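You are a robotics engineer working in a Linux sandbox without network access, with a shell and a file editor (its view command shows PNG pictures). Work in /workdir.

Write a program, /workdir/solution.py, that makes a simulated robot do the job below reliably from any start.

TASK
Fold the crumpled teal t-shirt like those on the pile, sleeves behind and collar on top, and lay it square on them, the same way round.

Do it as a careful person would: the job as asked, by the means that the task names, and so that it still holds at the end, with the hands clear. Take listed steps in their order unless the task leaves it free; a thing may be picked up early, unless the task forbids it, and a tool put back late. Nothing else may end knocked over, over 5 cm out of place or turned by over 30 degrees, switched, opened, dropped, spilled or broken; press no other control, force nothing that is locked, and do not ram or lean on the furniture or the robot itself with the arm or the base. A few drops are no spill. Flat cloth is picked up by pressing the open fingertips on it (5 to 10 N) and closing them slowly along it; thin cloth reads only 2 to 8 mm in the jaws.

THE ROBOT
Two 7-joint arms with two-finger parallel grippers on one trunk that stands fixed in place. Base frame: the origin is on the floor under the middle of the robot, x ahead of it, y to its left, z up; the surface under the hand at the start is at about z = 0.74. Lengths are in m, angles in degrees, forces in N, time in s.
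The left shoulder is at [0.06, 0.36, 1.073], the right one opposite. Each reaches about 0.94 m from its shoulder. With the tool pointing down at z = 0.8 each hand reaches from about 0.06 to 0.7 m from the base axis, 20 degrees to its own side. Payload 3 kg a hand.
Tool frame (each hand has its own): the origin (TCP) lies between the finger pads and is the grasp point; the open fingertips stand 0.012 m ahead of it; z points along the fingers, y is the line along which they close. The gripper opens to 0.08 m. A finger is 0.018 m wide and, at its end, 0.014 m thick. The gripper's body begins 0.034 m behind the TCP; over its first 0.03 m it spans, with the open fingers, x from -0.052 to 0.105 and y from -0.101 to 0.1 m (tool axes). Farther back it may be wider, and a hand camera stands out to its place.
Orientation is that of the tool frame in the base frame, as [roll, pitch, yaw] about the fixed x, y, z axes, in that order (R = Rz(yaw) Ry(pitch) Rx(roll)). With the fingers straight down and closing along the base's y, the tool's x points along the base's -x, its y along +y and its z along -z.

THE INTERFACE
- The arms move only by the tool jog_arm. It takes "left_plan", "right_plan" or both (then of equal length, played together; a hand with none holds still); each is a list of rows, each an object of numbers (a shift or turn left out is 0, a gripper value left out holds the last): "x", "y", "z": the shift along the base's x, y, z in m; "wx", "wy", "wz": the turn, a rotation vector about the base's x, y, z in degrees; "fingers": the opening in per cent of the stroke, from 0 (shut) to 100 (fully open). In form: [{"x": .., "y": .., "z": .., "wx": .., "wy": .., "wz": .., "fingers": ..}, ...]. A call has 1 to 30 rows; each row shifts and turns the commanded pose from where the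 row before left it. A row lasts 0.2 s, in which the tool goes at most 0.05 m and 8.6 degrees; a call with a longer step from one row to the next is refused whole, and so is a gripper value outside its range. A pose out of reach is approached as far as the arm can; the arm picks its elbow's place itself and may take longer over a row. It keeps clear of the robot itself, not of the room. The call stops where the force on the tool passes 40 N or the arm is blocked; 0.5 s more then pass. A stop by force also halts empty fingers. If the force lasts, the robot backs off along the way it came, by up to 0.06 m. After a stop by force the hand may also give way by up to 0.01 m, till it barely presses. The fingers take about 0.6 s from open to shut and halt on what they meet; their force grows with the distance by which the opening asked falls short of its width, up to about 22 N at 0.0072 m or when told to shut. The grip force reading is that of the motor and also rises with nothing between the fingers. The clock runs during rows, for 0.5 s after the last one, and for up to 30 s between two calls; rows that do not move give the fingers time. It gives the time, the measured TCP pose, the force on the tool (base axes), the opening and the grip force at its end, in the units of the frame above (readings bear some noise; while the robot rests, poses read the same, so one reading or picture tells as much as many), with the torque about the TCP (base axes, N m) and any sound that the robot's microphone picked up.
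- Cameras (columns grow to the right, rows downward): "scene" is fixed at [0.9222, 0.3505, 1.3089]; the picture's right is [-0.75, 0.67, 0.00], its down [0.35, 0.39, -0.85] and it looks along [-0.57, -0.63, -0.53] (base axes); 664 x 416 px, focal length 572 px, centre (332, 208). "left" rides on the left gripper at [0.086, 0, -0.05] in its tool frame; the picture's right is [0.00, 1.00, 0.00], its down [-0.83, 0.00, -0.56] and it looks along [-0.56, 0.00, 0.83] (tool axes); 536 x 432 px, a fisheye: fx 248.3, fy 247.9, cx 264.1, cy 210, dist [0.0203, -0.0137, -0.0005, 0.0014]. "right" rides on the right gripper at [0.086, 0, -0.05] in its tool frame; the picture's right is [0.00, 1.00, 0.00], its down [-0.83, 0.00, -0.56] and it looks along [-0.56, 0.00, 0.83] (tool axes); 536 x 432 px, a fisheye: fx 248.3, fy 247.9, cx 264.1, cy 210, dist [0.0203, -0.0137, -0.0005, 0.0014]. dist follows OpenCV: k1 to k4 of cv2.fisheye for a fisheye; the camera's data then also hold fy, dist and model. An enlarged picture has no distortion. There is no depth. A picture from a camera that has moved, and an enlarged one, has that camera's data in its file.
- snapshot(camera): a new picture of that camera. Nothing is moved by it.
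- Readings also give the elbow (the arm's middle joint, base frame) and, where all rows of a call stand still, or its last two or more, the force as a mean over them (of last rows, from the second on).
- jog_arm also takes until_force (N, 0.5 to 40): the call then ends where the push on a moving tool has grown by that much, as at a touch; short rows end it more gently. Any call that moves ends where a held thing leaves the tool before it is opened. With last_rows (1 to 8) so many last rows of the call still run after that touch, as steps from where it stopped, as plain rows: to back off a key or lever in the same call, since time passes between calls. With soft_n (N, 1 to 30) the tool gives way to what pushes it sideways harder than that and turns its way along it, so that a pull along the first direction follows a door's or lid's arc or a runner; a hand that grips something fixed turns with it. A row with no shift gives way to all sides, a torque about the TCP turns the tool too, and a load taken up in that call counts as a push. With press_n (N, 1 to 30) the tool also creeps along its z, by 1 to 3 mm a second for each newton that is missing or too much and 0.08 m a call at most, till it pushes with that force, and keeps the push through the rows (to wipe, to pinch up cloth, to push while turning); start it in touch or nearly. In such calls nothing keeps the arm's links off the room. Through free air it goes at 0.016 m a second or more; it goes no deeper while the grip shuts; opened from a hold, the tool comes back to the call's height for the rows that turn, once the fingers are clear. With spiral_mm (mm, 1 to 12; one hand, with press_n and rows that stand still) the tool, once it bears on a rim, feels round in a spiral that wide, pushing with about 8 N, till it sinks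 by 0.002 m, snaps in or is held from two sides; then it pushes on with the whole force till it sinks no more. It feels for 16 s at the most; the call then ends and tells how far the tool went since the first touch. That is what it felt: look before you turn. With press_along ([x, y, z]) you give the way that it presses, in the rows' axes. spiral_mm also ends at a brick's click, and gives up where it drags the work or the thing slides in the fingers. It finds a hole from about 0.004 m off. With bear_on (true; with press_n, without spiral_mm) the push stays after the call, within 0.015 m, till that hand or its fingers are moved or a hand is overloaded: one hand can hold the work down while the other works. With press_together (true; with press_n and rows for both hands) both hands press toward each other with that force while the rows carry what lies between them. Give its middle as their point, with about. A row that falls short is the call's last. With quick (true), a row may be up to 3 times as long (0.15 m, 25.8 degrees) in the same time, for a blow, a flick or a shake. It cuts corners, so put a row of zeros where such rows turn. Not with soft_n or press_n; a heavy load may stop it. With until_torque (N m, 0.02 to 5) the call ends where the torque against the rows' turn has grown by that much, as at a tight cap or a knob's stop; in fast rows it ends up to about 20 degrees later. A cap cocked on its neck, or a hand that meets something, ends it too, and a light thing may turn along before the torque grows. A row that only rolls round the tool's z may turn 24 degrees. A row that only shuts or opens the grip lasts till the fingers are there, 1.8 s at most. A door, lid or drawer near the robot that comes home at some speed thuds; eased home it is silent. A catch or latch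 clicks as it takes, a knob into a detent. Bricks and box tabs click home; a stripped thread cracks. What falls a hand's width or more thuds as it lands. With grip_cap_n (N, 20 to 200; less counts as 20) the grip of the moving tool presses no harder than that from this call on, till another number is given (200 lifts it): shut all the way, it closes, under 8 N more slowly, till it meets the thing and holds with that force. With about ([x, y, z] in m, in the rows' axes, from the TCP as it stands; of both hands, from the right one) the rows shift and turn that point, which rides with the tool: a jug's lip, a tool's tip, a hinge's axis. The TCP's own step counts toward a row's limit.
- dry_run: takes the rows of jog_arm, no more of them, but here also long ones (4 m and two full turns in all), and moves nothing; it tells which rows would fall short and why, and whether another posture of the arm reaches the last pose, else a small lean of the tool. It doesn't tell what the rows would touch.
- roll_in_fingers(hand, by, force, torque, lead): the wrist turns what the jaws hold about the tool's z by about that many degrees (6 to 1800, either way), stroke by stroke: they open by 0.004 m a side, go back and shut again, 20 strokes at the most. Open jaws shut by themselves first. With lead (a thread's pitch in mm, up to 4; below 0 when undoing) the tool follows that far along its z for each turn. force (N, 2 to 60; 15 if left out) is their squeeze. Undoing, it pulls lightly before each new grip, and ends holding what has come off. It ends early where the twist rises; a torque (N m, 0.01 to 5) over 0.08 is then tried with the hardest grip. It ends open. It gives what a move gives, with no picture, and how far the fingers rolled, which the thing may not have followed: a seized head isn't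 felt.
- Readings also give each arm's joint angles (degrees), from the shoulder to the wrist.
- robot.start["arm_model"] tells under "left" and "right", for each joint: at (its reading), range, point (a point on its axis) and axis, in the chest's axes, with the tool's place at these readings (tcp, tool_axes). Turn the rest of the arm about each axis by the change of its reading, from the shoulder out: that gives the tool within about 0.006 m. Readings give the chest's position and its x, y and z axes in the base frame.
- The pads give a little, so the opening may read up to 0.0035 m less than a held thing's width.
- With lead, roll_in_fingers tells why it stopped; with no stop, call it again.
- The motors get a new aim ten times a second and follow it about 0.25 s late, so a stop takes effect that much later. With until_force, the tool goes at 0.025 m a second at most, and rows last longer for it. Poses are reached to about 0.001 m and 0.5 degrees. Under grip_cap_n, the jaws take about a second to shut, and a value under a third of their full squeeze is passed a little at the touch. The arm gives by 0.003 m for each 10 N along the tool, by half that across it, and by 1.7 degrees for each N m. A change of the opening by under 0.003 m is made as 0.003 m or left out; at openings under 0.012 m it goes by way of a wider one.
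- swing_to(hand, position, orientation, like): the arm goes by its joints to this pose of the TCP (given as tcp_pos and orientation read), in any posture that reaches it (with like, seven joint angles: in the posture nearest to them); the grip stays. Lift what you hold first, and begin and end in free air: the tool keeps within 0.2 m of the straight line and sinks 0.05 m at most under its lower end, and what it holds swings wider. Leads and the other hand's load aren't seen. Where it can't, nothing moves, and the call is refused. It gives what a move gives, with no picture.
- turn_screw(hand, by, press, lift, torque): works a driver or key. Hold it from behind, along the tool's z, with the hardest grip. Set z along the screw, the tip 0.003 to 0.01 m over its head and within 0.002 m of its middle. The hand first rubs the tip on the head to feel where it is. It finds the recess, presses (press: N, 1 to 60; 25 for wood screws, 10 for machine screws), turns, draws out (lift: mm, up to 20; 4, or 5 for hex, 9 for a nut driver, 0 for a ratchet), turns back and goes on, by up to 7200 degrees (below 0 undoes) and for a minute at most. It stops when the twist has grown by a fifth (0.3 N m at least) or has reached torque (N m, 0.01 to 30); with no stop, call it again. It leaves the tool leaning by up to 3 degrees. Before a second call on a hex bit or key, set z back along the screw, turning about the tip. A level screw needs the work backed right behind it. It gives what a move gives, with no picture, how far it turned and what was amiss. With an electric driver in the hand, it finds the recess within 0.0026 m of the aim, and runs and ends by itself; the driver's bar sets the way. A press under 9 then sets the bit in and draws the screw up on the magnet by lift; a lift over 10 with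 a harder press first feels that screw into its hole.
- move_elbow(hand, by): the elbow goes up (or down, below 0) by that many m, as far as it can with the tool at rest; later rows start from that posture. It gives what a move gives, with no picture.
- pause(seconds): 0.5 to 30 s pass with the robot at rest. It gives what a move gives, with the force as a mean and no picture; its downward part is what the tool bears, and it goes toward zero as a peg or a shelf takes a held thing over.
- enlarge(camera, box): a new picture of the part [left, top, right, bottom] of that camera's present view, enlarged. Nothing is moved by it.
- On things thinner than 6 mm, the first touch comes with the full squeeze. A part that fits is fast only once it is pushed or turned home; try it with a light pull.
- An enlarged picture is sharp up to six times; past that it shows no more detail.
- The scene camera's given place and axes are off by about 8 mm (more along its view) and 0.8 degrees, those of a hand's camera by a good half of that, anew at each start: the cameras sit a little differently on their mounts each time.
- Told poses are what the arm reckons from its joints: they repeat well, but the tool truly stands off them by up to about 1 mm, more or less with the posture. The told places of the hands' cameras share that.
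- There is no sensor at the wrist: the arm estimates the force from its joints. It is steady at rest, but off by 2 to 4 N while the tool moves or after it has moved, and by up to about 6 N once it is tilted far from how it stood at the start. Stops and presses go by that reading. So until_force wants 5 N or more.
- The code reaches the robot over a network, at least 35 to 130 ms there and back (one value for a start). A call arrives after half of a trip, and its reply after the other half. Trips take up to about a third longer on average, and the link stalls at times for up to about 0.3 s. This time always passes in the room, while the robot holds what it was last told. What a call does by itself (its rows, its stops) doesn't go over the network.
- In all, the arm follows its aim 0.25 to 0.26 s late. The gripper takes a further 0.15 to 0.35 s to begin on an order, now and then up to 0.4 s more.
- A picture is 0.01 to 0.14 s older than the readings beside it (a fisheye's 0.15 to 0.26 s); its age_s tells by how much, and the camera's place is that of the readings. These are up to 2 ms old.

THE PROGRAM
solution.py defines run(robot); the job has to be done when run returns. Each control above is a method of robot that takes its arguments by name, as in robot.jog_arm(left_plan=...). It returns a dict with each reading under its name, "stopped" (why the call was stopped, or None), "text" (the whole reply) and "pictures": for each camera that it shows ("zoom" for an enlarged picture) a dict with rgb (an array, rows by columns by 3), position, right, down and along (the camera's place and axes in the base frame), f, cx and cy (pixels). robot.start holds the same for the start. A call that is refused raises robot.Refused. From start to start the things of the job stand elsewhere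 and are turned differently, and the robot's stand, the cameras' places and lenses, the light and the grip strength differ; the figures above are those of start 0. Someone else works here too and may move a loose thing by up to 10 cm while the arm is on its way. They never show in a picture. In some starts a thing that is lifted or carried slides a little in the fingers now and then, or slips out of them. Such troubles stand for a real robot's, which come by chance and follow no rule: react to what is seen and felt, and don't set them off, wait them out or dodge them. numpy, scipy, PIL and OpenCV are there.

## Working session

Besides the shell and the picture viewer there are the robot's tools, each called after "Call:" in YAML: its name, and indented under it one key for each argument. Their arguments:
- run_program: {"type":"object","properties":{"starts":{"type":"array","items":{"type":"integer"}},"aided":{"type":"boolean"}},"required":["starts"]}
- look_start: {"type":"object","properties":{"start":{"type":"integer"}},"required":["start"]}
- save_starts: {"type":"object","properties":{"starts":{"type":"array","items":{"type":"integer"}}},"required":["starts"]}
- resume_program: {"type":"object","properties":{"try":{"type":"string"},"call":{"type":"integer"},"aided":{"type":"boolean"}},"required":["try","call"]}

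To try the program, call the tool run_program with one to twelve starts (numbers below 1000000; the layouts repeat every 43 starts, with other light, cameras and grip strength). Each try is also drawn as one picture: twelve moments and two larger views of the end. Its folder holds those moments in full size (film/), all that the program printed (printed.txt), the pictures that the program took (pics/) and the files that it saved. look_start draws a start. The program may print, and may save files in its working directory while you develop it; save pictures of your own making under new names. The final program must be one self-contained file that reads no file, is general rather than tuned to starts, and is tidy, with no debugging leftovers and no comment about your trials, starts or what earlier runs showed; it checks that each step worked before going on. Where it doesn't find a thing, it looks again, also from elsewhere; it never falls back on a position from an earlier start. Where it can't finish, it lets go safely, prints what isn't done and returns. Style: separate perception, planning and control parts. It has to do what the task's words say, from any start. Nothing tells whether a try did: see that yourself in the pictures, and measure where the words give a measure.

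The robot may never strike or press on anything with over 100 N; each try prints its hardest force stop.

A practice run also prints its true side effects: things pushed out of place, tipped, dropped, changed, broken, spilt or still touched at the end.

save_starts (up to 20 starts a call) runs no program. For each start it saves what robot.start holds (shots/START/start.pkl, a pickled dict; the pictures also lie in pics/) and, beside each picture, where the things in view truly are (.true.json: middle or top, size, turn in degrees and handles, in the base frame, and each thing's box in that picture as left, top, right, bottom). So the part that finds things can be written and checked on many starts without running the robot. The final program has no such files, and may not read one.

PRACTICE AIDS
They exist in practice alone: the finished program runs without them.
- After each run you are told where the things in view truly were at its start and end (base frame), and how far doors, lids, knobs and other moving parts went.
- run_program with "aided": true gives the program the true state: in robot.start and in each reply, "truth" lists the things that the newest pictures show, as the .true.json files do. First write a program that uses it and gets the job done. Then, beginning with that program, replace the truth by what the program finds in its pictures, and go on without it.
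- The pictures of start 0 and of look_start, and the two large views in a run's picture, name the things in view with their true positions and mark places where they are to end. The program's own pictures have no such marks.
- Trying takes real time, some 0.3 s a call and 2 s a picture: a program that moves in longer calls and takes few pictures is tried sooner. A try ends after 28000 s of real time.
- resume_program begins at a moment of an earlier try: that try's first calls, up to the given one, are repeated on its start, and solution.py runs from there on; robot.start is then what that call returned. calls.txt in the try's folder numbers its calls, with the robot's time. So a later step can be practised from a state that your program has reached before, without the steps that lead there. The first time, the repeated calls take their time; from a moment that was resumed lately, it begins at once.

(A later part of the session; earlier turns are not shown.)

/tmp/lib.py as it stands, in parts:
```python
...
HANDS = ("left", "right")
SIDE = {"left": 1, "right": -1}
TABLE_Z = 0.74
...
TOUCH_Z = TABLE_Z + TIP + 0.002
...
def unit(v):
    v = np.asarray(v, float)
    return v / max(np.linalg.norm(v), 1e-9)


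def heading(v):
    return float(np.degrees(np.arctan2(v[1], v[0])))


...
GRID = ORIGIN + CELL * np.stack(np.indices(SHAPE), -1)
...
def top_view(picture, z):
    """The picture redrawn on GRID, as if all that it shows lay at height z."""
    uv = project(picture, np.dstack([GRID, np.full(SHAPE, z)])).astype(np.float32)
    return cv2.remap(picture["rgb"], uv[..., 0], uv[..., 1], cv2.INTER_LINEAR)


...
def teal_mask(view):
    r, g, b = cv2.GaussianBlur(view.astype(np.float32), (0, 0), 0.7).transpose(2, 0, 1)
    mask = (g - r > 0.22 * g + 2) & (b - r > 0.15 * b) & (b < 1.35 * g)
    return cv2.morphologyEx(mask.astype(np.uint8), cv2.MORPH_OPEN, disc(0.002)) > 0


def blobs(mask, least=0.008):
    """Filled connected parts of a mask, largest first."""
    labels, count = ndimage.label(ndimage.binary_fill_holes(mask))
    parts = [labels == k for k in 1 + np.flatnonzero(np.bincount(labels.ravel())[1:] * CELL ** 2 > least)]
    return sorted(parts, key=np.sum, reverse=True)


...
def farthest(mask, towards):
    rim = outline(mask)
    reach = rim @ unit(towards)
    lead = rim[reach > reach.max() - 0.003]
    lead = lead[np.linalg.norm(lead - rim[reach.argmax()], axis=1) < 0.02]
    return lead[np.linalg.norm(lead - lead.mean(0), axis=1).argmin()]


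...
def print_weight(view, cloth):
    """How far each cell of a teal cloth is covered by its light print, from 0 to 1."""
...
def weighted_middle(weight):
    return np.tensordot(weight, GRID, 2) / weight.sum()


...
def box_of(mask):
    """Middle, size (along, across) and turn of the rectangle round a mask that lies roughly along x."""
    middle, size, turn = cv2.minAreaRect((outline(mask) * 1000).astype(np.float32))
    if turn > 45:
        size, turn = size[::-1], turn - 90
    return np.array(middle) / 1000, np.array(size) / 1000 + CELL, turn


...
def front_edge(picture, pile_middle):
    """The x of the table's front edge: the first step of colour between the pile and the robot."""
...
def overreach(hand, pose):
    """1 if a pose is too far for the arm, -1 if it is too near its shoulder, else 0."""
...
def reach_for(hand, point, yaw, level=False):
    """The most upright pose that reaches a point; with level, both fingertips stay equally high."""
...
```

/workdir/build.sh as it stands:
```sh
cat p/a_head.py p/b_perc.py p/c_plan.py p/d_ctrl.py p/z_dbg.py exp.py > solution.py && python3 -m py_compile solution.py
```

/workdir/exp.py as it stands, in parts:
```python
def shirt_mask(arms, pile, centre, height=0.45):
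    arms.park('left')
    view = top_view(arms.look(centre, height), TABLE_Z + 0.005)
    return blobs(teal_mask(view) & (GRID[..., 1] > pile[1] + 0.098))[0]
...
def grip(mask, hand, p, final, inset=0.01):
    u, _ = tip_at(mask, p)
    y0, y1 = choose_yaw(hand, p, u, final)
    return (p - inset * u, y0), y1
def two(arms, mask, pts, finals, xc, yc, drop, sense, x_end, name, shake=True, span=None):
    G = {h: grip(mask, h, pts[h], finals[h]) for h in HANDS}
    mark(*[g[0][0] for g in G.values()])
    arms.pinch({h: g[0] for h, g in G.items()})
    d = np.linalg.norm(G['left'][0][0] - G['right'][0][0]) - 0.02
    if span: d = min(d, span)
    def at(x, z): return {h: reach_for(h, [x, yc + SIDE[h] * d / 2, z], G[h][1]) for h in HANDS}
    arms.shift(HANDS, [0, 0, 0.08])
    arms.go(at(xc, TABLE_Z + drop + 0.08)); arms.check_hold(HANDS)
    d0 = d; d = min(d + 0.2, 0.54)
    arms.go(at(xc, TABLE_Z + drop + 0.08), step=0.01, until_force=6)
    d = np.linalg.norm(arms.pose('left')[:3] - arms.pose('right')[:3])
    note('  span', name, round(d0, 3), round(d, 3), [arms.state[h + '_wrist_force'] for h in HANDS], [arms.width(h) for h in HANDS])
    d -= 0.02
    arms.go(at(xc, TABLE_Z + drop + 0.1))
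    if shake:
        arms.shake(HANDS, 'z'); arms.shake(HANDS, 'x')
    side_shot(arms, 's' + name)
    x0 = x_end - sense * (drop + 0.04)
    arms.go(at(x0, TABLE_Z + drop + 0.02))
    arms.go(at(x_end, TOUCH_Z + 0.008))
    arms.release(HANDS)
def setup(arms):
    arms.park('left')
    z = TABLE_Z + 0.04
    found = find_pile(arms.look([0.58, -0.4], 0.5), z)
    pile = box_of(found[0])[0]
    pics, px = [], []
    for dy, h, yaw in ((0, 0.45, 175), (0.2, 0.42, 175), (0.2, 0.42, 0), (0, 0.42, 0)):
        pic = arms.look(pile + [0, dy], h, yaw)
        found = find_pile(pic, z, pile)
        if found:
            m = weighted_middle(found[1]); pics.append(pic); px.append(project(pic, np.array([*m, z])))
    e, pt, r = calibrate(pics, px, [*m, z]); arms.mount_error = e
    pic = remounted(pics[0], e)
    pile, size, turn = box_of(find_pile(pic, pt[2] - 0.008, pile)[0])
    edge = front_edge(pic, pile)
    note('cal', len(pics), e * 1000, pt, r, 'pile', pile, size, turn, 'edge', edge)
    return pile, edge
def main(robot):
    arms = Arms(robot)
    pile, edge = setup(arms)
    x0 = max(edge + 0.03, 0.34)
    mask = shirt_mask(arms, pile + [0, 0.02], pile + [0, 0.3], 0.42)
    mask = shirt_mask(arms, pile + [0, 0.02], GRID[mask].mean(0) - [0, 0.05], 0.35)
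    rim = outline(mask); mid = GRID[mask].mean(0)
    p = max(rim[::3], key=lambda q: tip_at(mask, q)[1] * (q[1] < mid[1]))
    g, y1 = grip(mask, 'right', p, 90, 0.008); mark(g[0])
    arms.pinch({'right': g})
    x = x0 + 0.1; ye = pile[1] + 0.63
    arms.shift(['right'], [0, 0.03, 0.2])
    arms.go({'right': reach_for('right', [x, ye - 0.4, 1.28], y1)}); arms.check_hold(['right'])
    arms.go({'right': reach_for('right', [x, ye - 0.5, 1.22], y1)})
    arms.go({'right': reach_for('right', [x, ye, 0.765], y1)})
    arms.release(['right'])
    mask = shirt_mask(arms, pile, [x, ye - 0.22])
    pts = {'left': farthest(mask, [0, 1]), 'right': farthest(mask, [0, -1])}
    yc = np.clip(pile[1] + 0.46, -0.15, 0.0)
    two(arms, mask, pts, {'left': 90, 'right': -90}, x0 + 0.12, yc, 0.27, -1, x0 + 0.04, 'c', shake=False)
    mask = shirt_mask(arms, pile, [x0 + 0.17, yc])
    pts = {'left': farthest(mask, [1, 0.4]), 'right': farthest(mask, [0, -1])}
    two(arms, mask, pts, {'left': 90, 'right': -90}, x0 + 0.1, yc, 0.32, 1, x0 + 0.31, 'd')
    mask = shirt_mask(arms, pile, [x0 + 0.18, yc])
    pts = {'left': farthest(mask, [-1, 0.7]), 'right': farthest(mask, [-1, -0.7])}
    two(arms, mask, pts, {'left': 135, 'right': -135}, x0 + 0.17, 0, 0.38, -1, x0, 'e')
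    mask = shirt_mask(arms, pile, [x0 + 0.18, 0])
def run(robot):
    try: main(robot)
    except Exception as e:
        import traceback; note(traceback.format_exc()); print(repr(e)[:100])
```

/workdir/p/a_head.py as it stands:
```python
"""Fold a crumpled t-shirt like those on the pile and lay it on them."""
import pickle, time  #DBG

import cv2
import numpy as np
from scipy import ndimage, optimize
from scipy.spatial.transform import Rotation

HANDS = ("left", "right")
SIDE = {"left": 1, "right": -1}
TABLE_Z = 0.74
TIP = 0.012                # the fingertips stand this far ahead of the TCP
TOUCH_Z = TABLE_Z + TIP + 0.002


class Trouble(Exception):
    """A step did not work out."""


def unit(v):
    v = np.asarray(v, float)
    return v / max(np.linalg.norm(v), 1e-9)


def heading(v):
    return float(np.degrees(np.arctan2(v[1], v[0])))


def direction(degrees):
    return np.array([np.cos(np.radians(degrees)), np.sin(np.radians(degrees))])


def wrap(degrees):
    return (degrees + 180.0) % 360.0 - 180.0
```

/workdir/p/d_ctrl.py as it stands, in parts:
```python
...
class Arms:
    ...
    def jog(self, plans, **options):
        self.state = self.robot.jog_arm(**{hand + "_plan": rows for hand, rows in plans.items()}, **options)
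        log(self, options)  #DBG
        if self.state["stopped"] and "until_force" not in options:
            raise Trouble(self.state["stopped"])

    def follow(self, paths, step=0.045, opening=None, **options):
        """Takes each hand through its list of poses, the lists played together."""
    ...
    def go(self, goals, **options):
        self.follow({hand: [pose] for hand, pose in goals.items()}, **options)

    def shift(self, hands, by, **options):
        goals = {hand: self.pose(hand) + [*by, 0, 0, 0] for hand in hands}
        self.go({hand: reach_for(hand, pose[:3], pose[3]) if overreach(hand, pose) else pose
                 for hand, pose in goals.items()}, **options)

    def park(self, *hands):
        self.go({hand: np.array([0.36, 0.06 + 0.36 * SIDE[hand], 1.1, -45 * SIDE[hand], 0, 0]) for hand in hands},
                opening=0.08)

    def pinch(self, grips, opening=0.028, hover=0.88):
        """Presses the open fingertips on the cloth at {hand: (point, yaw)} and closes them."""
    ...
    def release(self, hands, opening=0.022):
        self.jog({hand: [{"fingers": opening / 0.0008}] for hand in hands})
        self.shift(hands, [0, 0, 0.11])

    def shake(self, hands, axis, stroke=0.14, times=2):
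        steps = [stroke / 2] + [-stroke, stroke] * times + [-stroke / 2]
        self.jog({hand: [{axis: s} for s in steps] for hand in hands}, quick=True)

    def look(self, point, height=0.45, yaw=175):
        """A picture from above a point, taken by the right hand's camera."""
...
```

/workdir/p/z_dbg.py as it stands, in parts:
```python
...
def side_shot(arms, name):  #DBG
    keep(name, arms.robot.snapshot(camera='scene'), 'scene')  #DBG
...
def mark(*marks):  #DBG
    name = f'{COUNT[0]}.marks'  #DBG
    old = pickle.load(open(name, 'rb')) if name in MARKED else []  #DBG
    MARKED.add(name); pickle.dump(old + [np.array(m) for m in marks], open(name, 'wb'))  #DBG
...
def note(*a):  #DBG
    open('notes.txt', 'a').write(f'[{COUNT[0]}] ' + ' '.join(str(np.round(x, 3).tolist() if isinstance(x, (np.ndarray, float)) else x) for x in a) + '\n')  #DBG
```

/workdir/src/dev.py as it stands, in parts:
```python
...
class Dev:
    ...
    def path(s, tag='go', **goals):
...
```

Call:
run_program:
  starts: [2,10,13,27,34,20]
  aided: true

```text
start 2: the program ran to its end; ended at 171 s after 96 calls; force stops 0; side effects: none; picture: runs/025_start2/film.png
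truly, at the start (base frame, m): teal t-shirt middle [0.484, -0.093, 0.766], its own corners (two of the hem, then the upper outer ends) [[0.429, -0.194, 0.742], [0.418, -0.02, 0.747], [0.475, -0.052, 0.741], [0.479, -0.139, 0.741]], the middle of its top edge [0.5, -0.024, 0.751], 22% lying open; folded teal t-shirt middle [0.5, -0.397, 0.771], turned -89.0 degrees; folded teal t-shirt middle [0.51, -0.393, 0.75], turned -91.0 degrees
truly, at the end (base frame, m): teal t-shirt middle [0.548, -0.007, 0.746], its own corners (two of the hem, then the upper outer ends) [[0.334, 0.16, 0.744], [0.326, -0.147, 0.748], [0.687, -0.175, 0.759], [0.664, 0.159, 0.741]], the middle of its top edge [0.702, -0.027, 0.742], 84% lying open

start 10: the program ran to its end; ended at 26 s after 16 calls; force stops 0; side effects: none; picture: runs/025_start10/film.png
truly, at the start (base frame, m): teal t-shirt middle [0.608, -0.297, 0.766], its own corners (two of the hem, then the upper outer ends) [[0.576, -0.407, 0.742], [0.528, -0.239, 0.747], [0.59, -0.259, 0.741], [0.612, -0.343, 0.741]], the middle of its top edge [0.608, -0.226, 0.751], 22% lying open; folded teal t-shirt middle [0.55, -0.597, 0.771], turned -89.0 degrees; folded teal t-shirt middle [0.56, -0.593, 0.75], turned -91.0 degrees
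truly, at the end (base frame, m): teal t-shirt middle [0.608, -0.297, 0.766], its own corners (two of the hem, then the upper outer ends) [[0.576, -0.407, 0.742], [0.528, -0.239, 0.747], [0.59, -0.259, 0.741], [0.612, -0.343, 0.741]], the middle of its top edge [0.608, -0.226, 0.751], 22% lying open; folded teal t-shirt middle [0.55, -0.597, 0.771], turned -89.0 degrees; folded teal t-shirt middle [0.56, -0.593, 0.75], turned -91.0 degrees; cell tester middle [0.541, 0.588, 0.772], turned -76.0 degrees; receiver battery middle [0.609, 0.588, 0.768], turned -104.0 degrees
TypeError("unsupported operand type(s) for +: 'NoneType' and 'float'")

start 13: the program ran to its end; ended at 155 s after 83 calls; force stops 0; side effects: ts tee is still touched; picture: runs/025_start13/film.png
truly, at the start (base frame, m): teal t-shirt middle [0.732, -0.153, 0.766], its own corners (two of the hem, then the upper outer ends) [[0.666, -0.246, 0.742], [0.676, -0.072, 0.747], [0.728, -0.11, 0.741], [0.721, -0.197, 0.741]], the middle of its top edge [0.756, -0.086, 0.751], 22% lying open; folded teal t-shirt middle [0.7, -0.447, 0.771], turned -89.0 degrees; folded teal t-shirt middle [0.71, -0.443, 0.75], turned -91.0 degrees
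truly, at the end (base frame, m): teal t-shirt middle [0.664, -0.003, 0.956], its own corners (two of the hem, then the upper outer ends) [[0.663, 0.136, 1.186], [0.674, -0.145, 1.191], [0.639, -0.186, 0.836], [0.637, 0.187, 0.83]], the middle of its top edge [0.65, -0.011, 0.757], 18% lying open
Trouble('the right hand holds no cloth')

start 27: the program ran to its end; ended at 181 s after 96 calls; force stops 0; side effects: none; picture: runs/025_start27/film.png
truly, at the start (base frame, m): teal t-shirt middle [0.443, -0.282, 0.766], its own corners (two of the hem, then the upper outer ends) [[0.389, -0.383, 0.742], [0.377, -0.209, 0.747], [0.433, -0.241, 0.741], [0.438, -0.328, 0.741]], the middle of its top edge [0.458, -0.213, 0.751], 22% lying open; folded teal t-shirt middle [0.45, -0.547, 0.771], turned -89.0 degrees; folded teal t-shirt middle [0.46, -0.543, 0.75], turned -91.0 degrees
truly, at the end (base frame, m): teal t-shirt middle [0.551, -0.008, 0.747], its own corners (two of the hem, then the upper outer ends) [[0.335, 0.165, 0.748], [0.323, -0.148, 0.753], [0.634, -0.189, 0.741], [0.662, 0.173, 0.741]], the middle of its top edge [0.712, -0.035, 0.742], 86% lying open; shaft oiler middle [0.305, 0.638, 0.781], turned -97.0 degrees; grease pot middle [0.373, 0.638, 0.763], turned -83.0 degrees; cell tester middle [0.441, 0.638, 0.772], turned -76.0 degrees; receiver battery middle [0.509, 0.638, 0.768], turned -104.0 degrees

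start 34: the program ran to its end; ended at 197 s after 96 calls; force stops 0; side effects: none; picture: runs/025_start34/film.png
truly, at the start (base frame, m): teal t-shirt middle [0.765, -0.264, 0.766], its own corners (two of the hem, then the upper outer ends) [[0.68, -0.341, 0.742], [0.725, -0.173, 0.747], [0.769, -0.221, 0.741], [0.745, -0.305, 0.741]], the middle of its top edge [0.802, -0.203, 0.751], 22% lying open; folded teal t-shirt middle [0.7, -0.547, 0.771], turned -89.0 degrees; folded teal t-shirt middle [0.71, -0.543, 0.75], turned -91.0 degrees
truly, at the end (base frame, m): teal t-shirt middle [0.707, -0.003, 0.745], its own corners (two of the hem, then the upper outer ends) [[0.49, 0.156, 0.742], [0.492, -0.158, 0.742], [0.798, -0.208, 0.741], [0.789, 0.17, 0.741]], the middle of its top edge [0.907, -0.005, 0.742], 91% lying open; shaft oiler middle [0.555, 0.638, 0.781], turned -97.0 degrees

start 20: the program ran to its end; ended at 49 s after 30 calls; force stops 0; side effects: none; picture: runs/025_start20/film.png
truly, at the start (base frame, m): teal t-shirt middle [0.626, -0.167, 0.766], its own corners (two of the hem, then the upper outer ends) [[0.591, -0.276, 0.742], [0.548, -0.107, 0.747], [0.609, -0.129, 0.741], [0.629, -0.213, 0.741]], the middle of its top edge [0.629, -0.096, 0.751], 22% lying open; folded teal t-shirt middle [0.6, -0.497, 0.771], turned -89.0 degrees; folded teal t-shirt middle [0.61, -0.493, 0.75], turned -91.0 degrees
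truly, at the end (base frame, m): teal t-shirt middle [0.627, -0.168, 0.765], its own corners (two of the hem, then the upper outer ends) [[0.591, -0.282, 0.742], [0.548, -0.108, 0.747], [0.609, -0.129, 0.741], [0.629, -0.213, 0.741]], the middle of its top edge [0.629, -0.096, 0.75], 22% lying open; shaft oiler middle [0.455, 0.688, 0.781], turned -97.0 degrees
Trouble('the right hand holds no cloth')
```

```bash
cd /workdir; for s in 2 13 27 34 20 10; do echo == $s; grep -v '^  \|^Trace\|^$' runs/025_start$s/notes.txt | cut -c1-210; done; tail -1 runs/025_start34/log.txt | cut -c1-30; COLS=6 python3 tools/m.py 25:2,13,27,34 300 @7 @8 @9 @10 se @11
```

```text
== 2
[5] cal 4 [5.815, 2.306, 0.636, 3.585, -6.347, 1.7] [0.462, -0.394, 0.786] 0.324 pile [0.498, -0.397] [0.219, 0.182] 1.169 edge 0.263
[7]   pinch {'right': ([0.449, -0.22, 0.757], 0.0013)}
[8]   pinch {'left': ([0.467, 0.233, 0.756], 0.0021), 'right': ([0.438, -0.24, 0.754], 0.0021)}
[8]   span c 0.455 0.539 [[-0.4, -4.9, -1.0], [1.3, 3.6, -0.8]] [0.0021, 0.0021]
[9]   pinch {'left': ([0.608, 0.134, 0.754], 0.0023), 'right': ([0.378, -0.257, 0.756], 0.0021)}
[9]   span d 0.436 0.518 [[0.6, -5.0, -1.5], [0.5, 5.3, 0.7]] [0.0023, 0.0021]
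[10]   pinch {'left': ([0.36, 0.154, 0.755], 0.0016), 'right': ([0.351, -0.149, 0.755], 0.0023)}
[10]   span e 0.285 0.346 [[-0.4, -6.2, 0.1], [0.9, 5.3, -0.8]] [0.0016, 0.0023]
== 13
[5] cal 4 [2.334, 1.101, 0.33, 1.61, -8.406, 3.037] [0.663, -0.445, 0.785] 0.248 pile [0.699, -0.446] [0.219, 0.18] 1.193 edge 0.463
[7]   pinch {'right': ([0.682, -0.273, 0.757], 0.0016)}
[8]   pinch {'left': ([0.61, 0.187, 0.758], 0.0026), 'right': ([0.58, -0.289, 0.754], 0.0033)}
[8]   span c 0.459 0.537 [[0.4, -1.9, 0.1], [-1.5, 3.5, -0.3]] [0.0026, 0.0033]
[9]   pinch {'left': ([0.779, 0.126, 0.755], 0.0027), 'right': ([0.523, -0.227, 0.757], 0.002)}
[9]   span d 0.419 0.504 [[-0.1, -3.8, -0.6], [0.0, 3.4, -0.3]] [0.0026, 0.002]
[10]   pinch {'left': ([0.501, 0.156, 0.755], 0.0016), 'right': ([0.5, -0.133, 0.756], 0.0002)}
[10] Traceback (most recent call last):
<run_path>.Trouble: the right hand holds no cloth
== 27
[5] cal 4 [-2.879, 0.685, 0.265, -0.675, -10.476, 2.092] [0.411, -0.545, 0.785] 0.069 pile [0.446, -0.545] [0.218, 0.18] 0.0 edge 0.211
[7]   pinch {'right': ([0.404, -0.408, 0.757], 0.0022)}
[8]   pinch {'left': ([0.439, 0.087, 0.756], 0.0022), 'right': ([0.374, -0.367, 0.756], 0.0022)}
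[8]   span c 0.441 0.537 [[-0.8, -6.8, -1.2], [-0.3, 5.4, -1.0]] [0.0022, 0.0022]
[9]   pinch {'left': ([0.572, 0.066, 0.755], 0.0032), 'right': ([0.382, -0.34, 0.756], 0.0022)}
[9]   span d 0.429 0.502 [[-1.1, -5.0, -0.8], [0.1, 4.3, -0.4]] [0.0032, 0.0022]
[10]   pinch {'left': ([0.346, 0.072, 0.755], 0.0018), 'right': ([0.354, -0.228, 0.754], 0.0022)}
[10]   span e 0.283 0.339 [[0.2, -4.2, -0.9], [-0.5, 3.8, 0.3]] [0.0014, 0.0022]
== 34
[5] cal 4 [2.389, 1.316, 0.512, -5.312, -7.414, -4.701] [0.663, -0.545, 0.775] 0.244 pile [0.697, -0.547] [0.218, 0.181] 1.219 edge 0.467
[7]   pinch {'right': ([0.694, -0.37, 0.758], 0.002)}
[8]   pinch {'left': ([0.626, 0.082, 0.755], 0.0024), 'right': ([0.596, -0.374, 0.754], 0.0029)}
[8]   span c 0.437 0.536 [[-0.6, -4.3, -0.5], [-1.0, 4.1, -2.3]] [0.0024, 0.0027]
[9]   pinch {'left': ([0.754, 0.044, 0.755], 0.0029), 'right': ([0.538, -0.338, 0.757], 0.0027)}
[9]   span d 0.422 0.499 [[0.2, -2.8, -1.8], [-1.6, 5.6, -3.4]] [0.0026, 0.0026]
[10]   pinch {'left': ([0.508, 0.064, 0.755], 0.0027), 'right': ([0.524, -0.221, 0.754], 0.0029)}
[10]   span e 0.267 0.312 [[-0.4, -1.5, -1.0], [1.2, 3.1, -2.2]] [0.0027, 0.0029]
== 20
[5] cal 4 [2.18, -1.498, -0.388, 5.502, -2.475, 4.065] [0.562, -0.496, 0.779] 0.157 pile [0.599, -0.496] [0.22, 0.182] 0.0 edge 0.367
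[7]   pinch {'right': ([0.614, -0.298, 0.757], 0.0)}
[7] Traceback (most recent call last):
<run_path>.Trouble: the right hand holds no cloth
== 10
[5] cal 4 [4.435, 2.456, 0.371, -4.743, -10.033, -9.747] [0.512, -0.595, 0.784] 0.273 pile [0.546, -0.597] [0.219, 0.182] 1.193 edge None
[5] Traceback (most recent call last):
TypeError: unsupported operand type(s) for +: 'NoneType' and 'float'
t=195.9 wall=519 {} stop=None 
```

View /workdir/view/a.png

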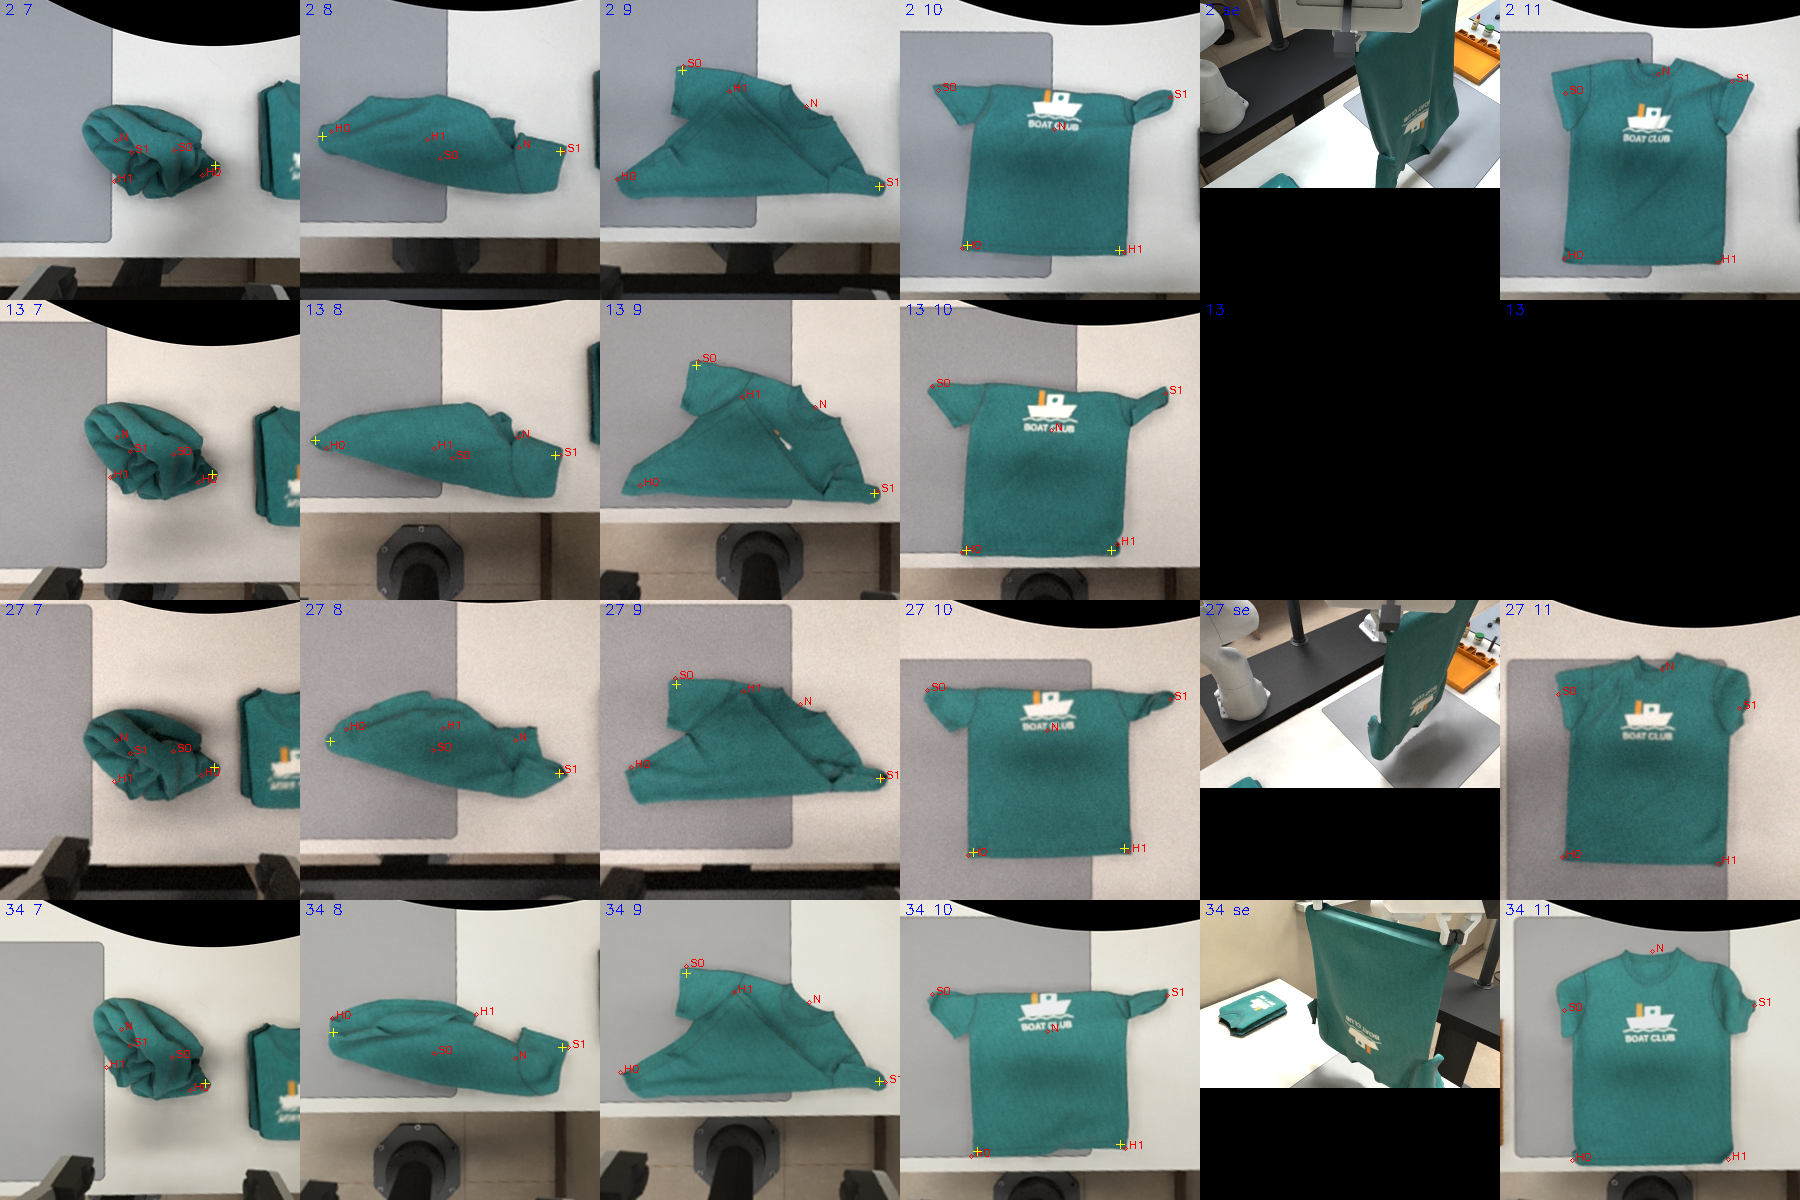

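```bash
cd /workdir; cat > /tmp/t.py <<'E'
import sys; sys.path.insert(0,'/tmp')
from lib import *
p=pickle.load(open('runs/025_start10/2.pkl','rb'))
v=top_view(p,TABLE_Z)
print(v[90:120:2,150:170].mean(1).round().tolist())
E
python3 /tmp/t.py; python3 - <<'E'
s=open('/workdir/exp.py').read()
a=s.index('def two(');b=s.index('def setup')
s=s[:a]+'''def two(arms, mask, pts, finals, xc, yc, drop, sense, x_end, name, shake=True):
    G = {h: grip(mask, h, pts[h], finals[h], 0.012) for h in HANDS}
    mark(*[g[0][0] for g in G.values()])
    arms.pinch({h: g[0] for h, g in G.items()})
    d = np.linalg.norm(G['left'][0][0] - G['right'][0][0]) - 0.01
    def at(x, z): return {h: reach_for(h, [x, yc + SIDE[h] * d / 2, z], G[h][1]) for h in HANDS}
    arms.shift(HANDS, [0, 0, 0.08])
    arms.go(at(xc, TABLE_Z + drop + 0.1))
    if shake:
        arms.shake(HANDS, 'z'); arms.shake(HANDS, 'x')
    x0 = x_end - sense * (drop + 0.04)
    while any(overreach(h, p) or np.linalg.norm(p[4:]) > 44 for h, p in at(x0, TABLE_Z + drop + 0.02).items()): x0 += 0.005 * sense
    note('lay from', x0, 'to', x_end)
    arms.go(at(x0, TABLE_Z + drop + 0.03))
    P = [at(x0 + (x_end - x0) * t, TABLE_Z + drop + 0.03 + (TOUCH_Z + 0.006 - TABLE_Z - drop - 0.03) * t) for t in (0.25, 0.5, 0.75, 1)]
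    arms.follow({h: [p[h] for p in P] for h in HANDS})
    arms.release(HANDS)
class Frame:
    def __init__(s, view, mask):
        w = print_weight(view, mask); pr = weighted_middle(w)
        a, b = farthest(mask, [-1, 0.7]), farthest(mask, [-1, -0.7])
        pts = GRID[mask]; x = pts[:, 0].min()
        s.origin = pts[(pts[:, 0] > x + 0.03) & (pts[:, 0] < x + 0.09)].mean(0)
        s.up = unit(pr - s.origin); s.left = np.array([-s.up[1], s.up[0]])
        s.uv = (pts - s.origin) @ np.array([s.left, s.up]).T
        s.print_v = (pr - s.origin) @ s.up
    def at(s, u, v): return s.origin + u * s.left + v * s.up
    def ends(s, u):
        v = s.uv[np.abs(s.uv[:, 0] - u) < 0.004, 1]; return v.min(), v.max()
    def sides(s, v):
        u = s.uv[np.abs(s.uv[:, 1] - v) < 0.004, 0]; return u.min(), u.max()
def fold_under(arms, grips, inward, lifts, over=0.0, opening=0.028):
    mark(*[g[0] for g in grips.values()])
    arms.pinch(grips, opening)
    def at(h, t, z): return reach_for(h, [*(grips[h][0] + t * inward), z], grips[h][1], level=True)
    arms.follow({h: [at(h, 0.75 * lifts[h] * k, TOUCH_Z + lifts[h] * k) for k in (0.5, 1)] + [at(h, 0.95 * lifts[h], TOUCH_Z + lifts[h])] for h in HANDS}, step=0.025)
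    side_shot(arms, f's{COUNT[0]}')
    arms.follow({h: [at(h, 0.02, TOUCH_Z + 0.022), at(h, 0.006 - over, TOUCH_Z + 0.008)] for h in HANDS}, step=0.02)
    arms.jog({h: [{'fingers': 20}] for h in HANDS})
    arms.follow({h: [at(h, -0.015 - over, TOUCH_Z + 0.018), at(h, -0.02 - over, TOUCH_Z + 0.12)] for h in HANDS})
def side_fold(arms, F, far, half):
    near = 'left' if far == 'right' else 'right'; u = SIDE[far] * half
    lo, hi = F.ends(u * 0.93); yaw = heading(F.up)
    arms.park(near)
    grips = {far: (F.at(u, hi - 0.014), yaw - 180 * SIDE[far]), near: (F.at(u, lo + 0.013), yaw)}
    fold_under(arms, grips, -SIDE[far] * F.left, {far: 0.125, near: 0.085})
    arms.park(near)
def hem_fold(arms, F, length):
    top = max(F.ends(u)[1] for u in (-0.05, -0.04, 0.04, 0.05)); v = top - length
    lo, hi = F.sides(v); yaw = heading(F.up); drop = v - F.ends(0)[0]
    note('hem', top, v, lo, hi, drop)
    grips = {'left': (F.at(hi - 0.014, v), yaw - 90), 'right': (F.at(lo + 0.014, v), yaw + 90)}
    fold_under(arms, grips, F.up, {h: drop + 0.005 for h in HANDS}, opening=0.032)
def see(arms, pile, centre):
    arms.park('left')
    view = top_view(arms.look(centre, 0.45), TABLE_Z + 0.005)
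    mask = blobs(teal_mask(view) & (GRID[..., 1] > pile[1] + 0.098))[0]
    return Frame(view, mask)
'''+s[b:]
a=s.index('    mask = shirt_mask(arms, pile, [x, ye - 0.22])');b=s.index('def run(')
s=s[:a]+'''    mask = shirt_mask(arms, pile, [x, ye - 0.22])
    pts = {'left': farthest(mask, [0, 1]), 'right': farthest(mask, [0, -1])}
    yc = np.clip(pile[1] + 0.46, -0.15, 0.0)
    two(arms, mask, pts, {'left': 90, 'right': -90}, x0 + 0.12, yc, 0.27, -1, x0 + 0.04, 'c', shake=False)
    mask = shirt_mask(arms, pile, [x0 + 0.17, yc])
    pts = {'left': farthest(mask, [1, 0.4]), 'right': farthest(mask, [0, -1])}
    two(arms, mask, pts, {'left': 90, 'right': -90}, x0 + 0.1, yc, 0.32, 1, x0 + 0.33, 'd')
    mask = shirt_mask(arms, pile, [x0 + 0.18, yc])
    pts = {'left': farthest(mask, [-1, 0.7]), 'right': farthest(mask, [-1, -0.7])}
    xh = max(edge + 0.025, min(pile[0] - 0.07, 0.44))
    two(arms, mask, pts, {'left': 135, 'right': -135}, x0 + 0.17, 0, 0.43, -1, xh + 0.01, 'e')
    F = see(arms, pile, [xh + 0.22, 0]); side_fold(arms, F, 'right', 0.09)
    G = see(arms, pile, [xh + 0.22, 0])
    F.uv = (G.at(G.uv[:, :1], G.uv[:, 1:]) - F.origin) @ np.array([F.left, F.up]).T
    note('sides', [np.round(F.sides(v), 3).tolist() for v in (-0.03, 0.1, 0.2, 0.3)])
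    side_fold(arms, F, 'left', 0.09)
    F = see(arms, pile, [xh + 0.22, 0])
    note('sides', [np.round(F.sides(v), 3).tolist() for v in (-0.03, 0.1, 0.2, 0.3)])
    hem_fold(arms, F, 0.22)
    mask = shirt_mask(arms, pile, [xh + 0.3, 0], 0.35); note(box_of(mask))
'''+s[b:]
s=s.replace("g, y1 = grip(mask, 'right', p, 90, 0.008); mark(g[0])\n    arms.pinch({'right': g})","g, y1 = grip(mask, 'right', p, 90, 0.015); mark(g[0])\n    arms.pinch({'right': g}, 0.034)")
s=s.replace("edge = front_edge(pic, pile)","edge = front_edge(pic, pile) or pile[0] - 0.24")
open('/workdir/exp.py','w').write(s)
E
sh build.sh
```

```text
[[143.0, 132.0, 110.0], [146.0, 134.0, 113.0], [146.0, 134.0, 114.0], [144.0, 133.0, 112.0], [145.0, 134.0, 112.0], [146.0, 135.0, 113.0], [147.0, 136.0, 114.0], [148.0, 137.0, 116.0], [148.0, 137.0, 117.0], [150.0, 143.0, 126.0], [154.0, 152.0, 139.0], [152.0, 152.0, 140.0], [153.0, 153.0, 140.0], [151.0, 151.0, 138.0], [149.0, 149.0, 137.0]]
```

Call:
run_program:
  starts: [2,10,13,27,20]
  aided: true

```text
start 2: the program ran to its end; ended at 276 s after 133 calls; force stops 0; side effects: none; picture: runs/026_start2/film.png
truly, at the start (base frame, m): teal t-shirt middle [0.484, -0.093, 0.766], its own corners (two of the hem, then the upper outer ends) [[0.429, -0.194, 0.742], [0.418, -0.02, 0.747], [0.475, -0.052, 0.741], [0.479, -0.139, 0.741]], the middle of its top edge [0.5, -0.024, 0.751], 22% lying open; folded teal t-shirt middle [0.5, -0.397, 0.771], turned -89.0 degrees; folded teal t-shirt middle [0.51, -0.393, 0.75], turned -91.0 degrees
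truly, at the end (base frame, m): teal t-shirt middle [0.751, -0.009, 0.757], its own corners (two of the hem, then the upper outer ends) [[0.826, 0.059, 0.746], [0.838, -0.096, 0.744], [0.793, -0.056, 0.745], [0.781, 0.024, 0.758]], the middle of its top edge [0.857, -0.013, 0.744], 30% lying open

start 10: the program ran to its end; ended at 202 s after 90 calls; force stops 0; side effects: none; picture: runs/026_start10/film.png
truly, at the start (base frame, m): teal t-shirt middle [0.608, -0.297, 0.766], its own corners (two of the hem, then the upper outer ends) [[0.576, -0.407, 0.742], [0.528, -0.239, 0.747], [0.59, -0.259, 0.741], [0.612, -0.343, 0.741]], the middle of its top edge [0.608, -0.226, 0.751], 22% lying open; folded teal t-shirt middle [0.55, -0.597, 0.771], turned -89.0 degrees; folded teal t-shirt middle [0.56, -0.593, 0.75], turned -91.0 degrees
truly, at the end (base frame, m): teal t-shirt middle [0.663, 0.004, 0.744], its own corners (two of the hem, then the upper outer ends) [[0.447, 0.146, 0.748], [0.441, -0.151, 0.751], [0.759, -0.171, 0.741], [0.747, 0.177, 0.741]], the middle of its top edge [0.865, 0.004, 0.742], 93% lying open
Trouble('the left arm fell short')

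start 13: the program ran to its end; ended at 186 s after 87 calls; force stops 0; side effects: none; picture: runs/026_start13/film.png
truly, at the start (base frame, m): teal t-shirt middle [0.732, -0.153, 0.766], its own corners (two of the hem, then the upper outer ends) [[0.666, -0.246, 0.742], [0.676, -0.072, 0.747], [0.728, -0.11, 0.741], [0.721, -0.197, 0.741]], the middle of its top edge [0.756, -0.086, 0.751], 22% lying open; folded teal t-shirt middle [0.7, -0.447, 0.771], turned -89.0 degrees; folded teal t-shirt middle [0.71, -0.443, 0.75], turned -91.0 degrees
truly, at the end (base frame, m): teal t-shirt middle [0.618, -0.027, 0.744], its own corners (two of the hem, then the upper outer ends) [[0.488, 0.216, 0.754], [0.794, 0.172, 0.748], [0.825, -0.171, 0.751], [0.595, -0.104, 0.741]], the middle of its top edge [0.573, -0.222, 0.742], 88% lying open
solution.py:117: RuntimeWarning: invalid value encountered in divide
  return np.tensordot(weight, GRID, 2) / weight.sum()
ValueError('zero-size array to reduction operation minimum which has no identity')

start 27: the program ran to its end; ended at 192 s after 90 calls; force stops 0; side effects: none; picture: runs/026_start27/film.png
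truly, at the start (base frame, m): teal t-shirt middle [0.443, -0.282, 0.766], its own corners (two of the hem, then the upper outer ends) [[0.389, -0.383, 0.742], [0.377, -0.209, 0.747], [0.433, -0.241, 0.741], [0.438, -0.328, 0.741]], the middle of its top edge [0.458, -0.213, 0.751], 22% lying open; folded teal t-shirt middle [0.45, -0.547, 0.771], turned -89.0 degrees; folded teal t-shirt middle [0.46, -0.543, 0.75], turned -91.0 degrees
truly, at the end (base frame, m): teal t-shirt middle [0.512, -0.038, 0.745], its own corners (two of the hem, then the upper outer ends) [[0.38, 0.205, 0.742], [0.69, 0.155, 0.745], [0.712, -0.195, 0.748], [0.49, -0.117, 0.741]], the middle of its top edge [0.456, -0.229, 0.742], 86% lying open; cell tester middle [0.441, 0.638, 0.772], turned -76.0 degrees; grease pot middle [0.373, 0.638, 0.763], turned -83.0 degrees; shaft oiler middle [0.305, 0.638, 0.781], turned -97.0 degrees
Trouble('the left arm fell short')

start 20: the program ran to its end; ended at 187 s after 90 calls; force stops 0; side effects: none; picture: runs/026_start20/film.png
truly, at the start (base frame, m): teal t-shirt middle [0.626, -0.167, 0.766], its own corners (two of the hem, then the upper outer ends) [[0.591, -0.276, 0.742], [0.548, -0.107, 0.747], [0.609, -0.129, 0.741], [0.629, -0.213, 0.741]], the middle of its top edge [0.629, -0.096, 0.751], 22% lying open; folded teal t-shirt middle [0.6, -0.497, 0.771], turned -89.0 degrees; folded teal t-shirt middle [0.61, -0.493, 0.75], turned -91.0 degrees
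truly, at the end (base frame, m): teal t-shirt middle [0.664, -0.009, 0.745], its own corners (two of the hem, then the upper outer ends) [[0.448, 0.149, 0.742], [0.447, -0.15, 0.742], [0.78, -0.153, 0.741], [0.786, 0.136, 0.746]], the middle of its top edge [0.865, -0.012, 0.742], 90% lying open
Trouble('the left arm fell short')
```

```bash
cd /workdir; grep -v '^  \|^Trace\|^$' runs/026_start2/notes.txt | cut -c1-210 | tail -14; for s in 10 20; do tail -2 runs/026_start$s/log.txt | cut -c1-500; done; (COLS=6 python3 tools/m.py 26:2 320 @11 s11 @12 s12 @13 @14; cp view/a.png view/b.png;  COLS=6 python3 tools/m.py 26:13,27,10,20 320 @8 @9 @11; python3 -c "
import cv2,numpy as np
cv2.imwrite('view/a.png',np.vstack([cv2.imread('view/b.png'),cv2.imread('view/a.png')]))")
```

```text
[7]   pinch {'right': ([0.448, -0.212, 0.758], 0.0029)}
[8]   pinch {'left': ([0.454, 0.244, 0.757], 0.0029), 'right': ([0.453, -0.222, 0.755], 0.0021)}
[8] lay from 0.69 to 0.38
[9]   pinch {'left': ([0.638, 0.137, 0.754], 0.0023), 'right': ([0.382, -0.227, 0.757], 0.0023)}
[9] lay from 0.31 to 0.67
[10]   pinch {'left': ([0.35, 0.148, 0.755], 0.0016), 'right': ([0.353, -0.153, 0.755], 0.0023)}
[10] lay from 0.908 to 0.438
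[11]   pinch {'right': ([0.843, -0.1, 0.756], 0.0023), 'left': ([0.44, -0.102, 0.755], 0.0023)}
[12] sides [[-0.09, 0.15], [-0.09, 0.152], [-0.09, 0.154], [-0.091, 0.191]]
[12]   pinch {'left': ([0.839, 0.079, 0.756], 0.0026), 'right': ([0.441, 0.081, 0.755], 0.0023)}
[13] sides [[-0.091, 0.089], [-0.09, 0.098], [-0.091, 0.098], [-0.091, 0.097]]
[13] hem 0.387 0.167 -0.089 0.099 0.219
[13]   pinch {'left': ([0.657, 0.076, 0.755], 0.0047), 'right': ([0.652, -0.084, 0.755], 0.0047)}
[14] (array([ 0.75721252, -0.01185706]), array([0.2263718 , 0.24004614]), -2.9356689453125)
t=197.5 wall=494 {} stop=None l:[0.36, 0.42, 1.1, -45.1, 0.284, 0.424] w=0.08 g=0.0 F=[-0.4, 2.0, 1.4] r:[0.848, -0.08, 0.881, 181.263, 13.903, 0.012] w=0.0279 g=0.2 F=[0.0, 0.4, -1.8] right joints allow a turn about the tool's z of: [290.0, -50.0]
t=201.6 wall=496 {} stop=None l:[0.443, -0.067, 0.892, -0.6, -0.002, -0.2] w=0.0283 g=0.1 F=[0.3, 0.6, 1.4] r:[0.848, -0.081, 0.881, 181.263, 13.903, 0.012] w=0.0279 g=0.0 F=[0.4, 0.5, -1.5] left hand out of reach, approached as far as the arm can: row 13 (row 13: the arm would meet the other arm; short by 0.027 m and 2.0 degrees) | left joints allow a turn about the tool's z of: [290.0, -70.0]
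t=183.6 wall=484 {} stop=None l:[0.361, 0.42, 1.1, -45.1, -0.0, -0.141] w=0.0801 g=0.1 F=[1.8, 0.5, 0.0] r:[0.848, -0.091, 0.88, 180.947, 12.007, -0.294] w=0.0277 g=0.1 F=[1.0, -0.8, -0.2] right joints allow a turn about the tool's z of: [290.0, -50.0]
t=186.8 wall=486 {} stop=None l:[0.441, -0.06, 0.896, -2.3, -0.096, 0.104] w=0.028 g=0.1 F=[-0.1, 1.6, 0.7] r:[0.849, -0.092, 0.881, 180.947, 12.107, -0.292] w=0.0277 g=0.0 F=[0.3, -0.4, 0.8] left hand out of reach, approached as far as the arm can: row 13 (row 13: the arm would meet the other arm; short by 0.044 m and 4.0 degrees) | left joints allow a turn about the tool's z of: [290.0, 0.0]
```

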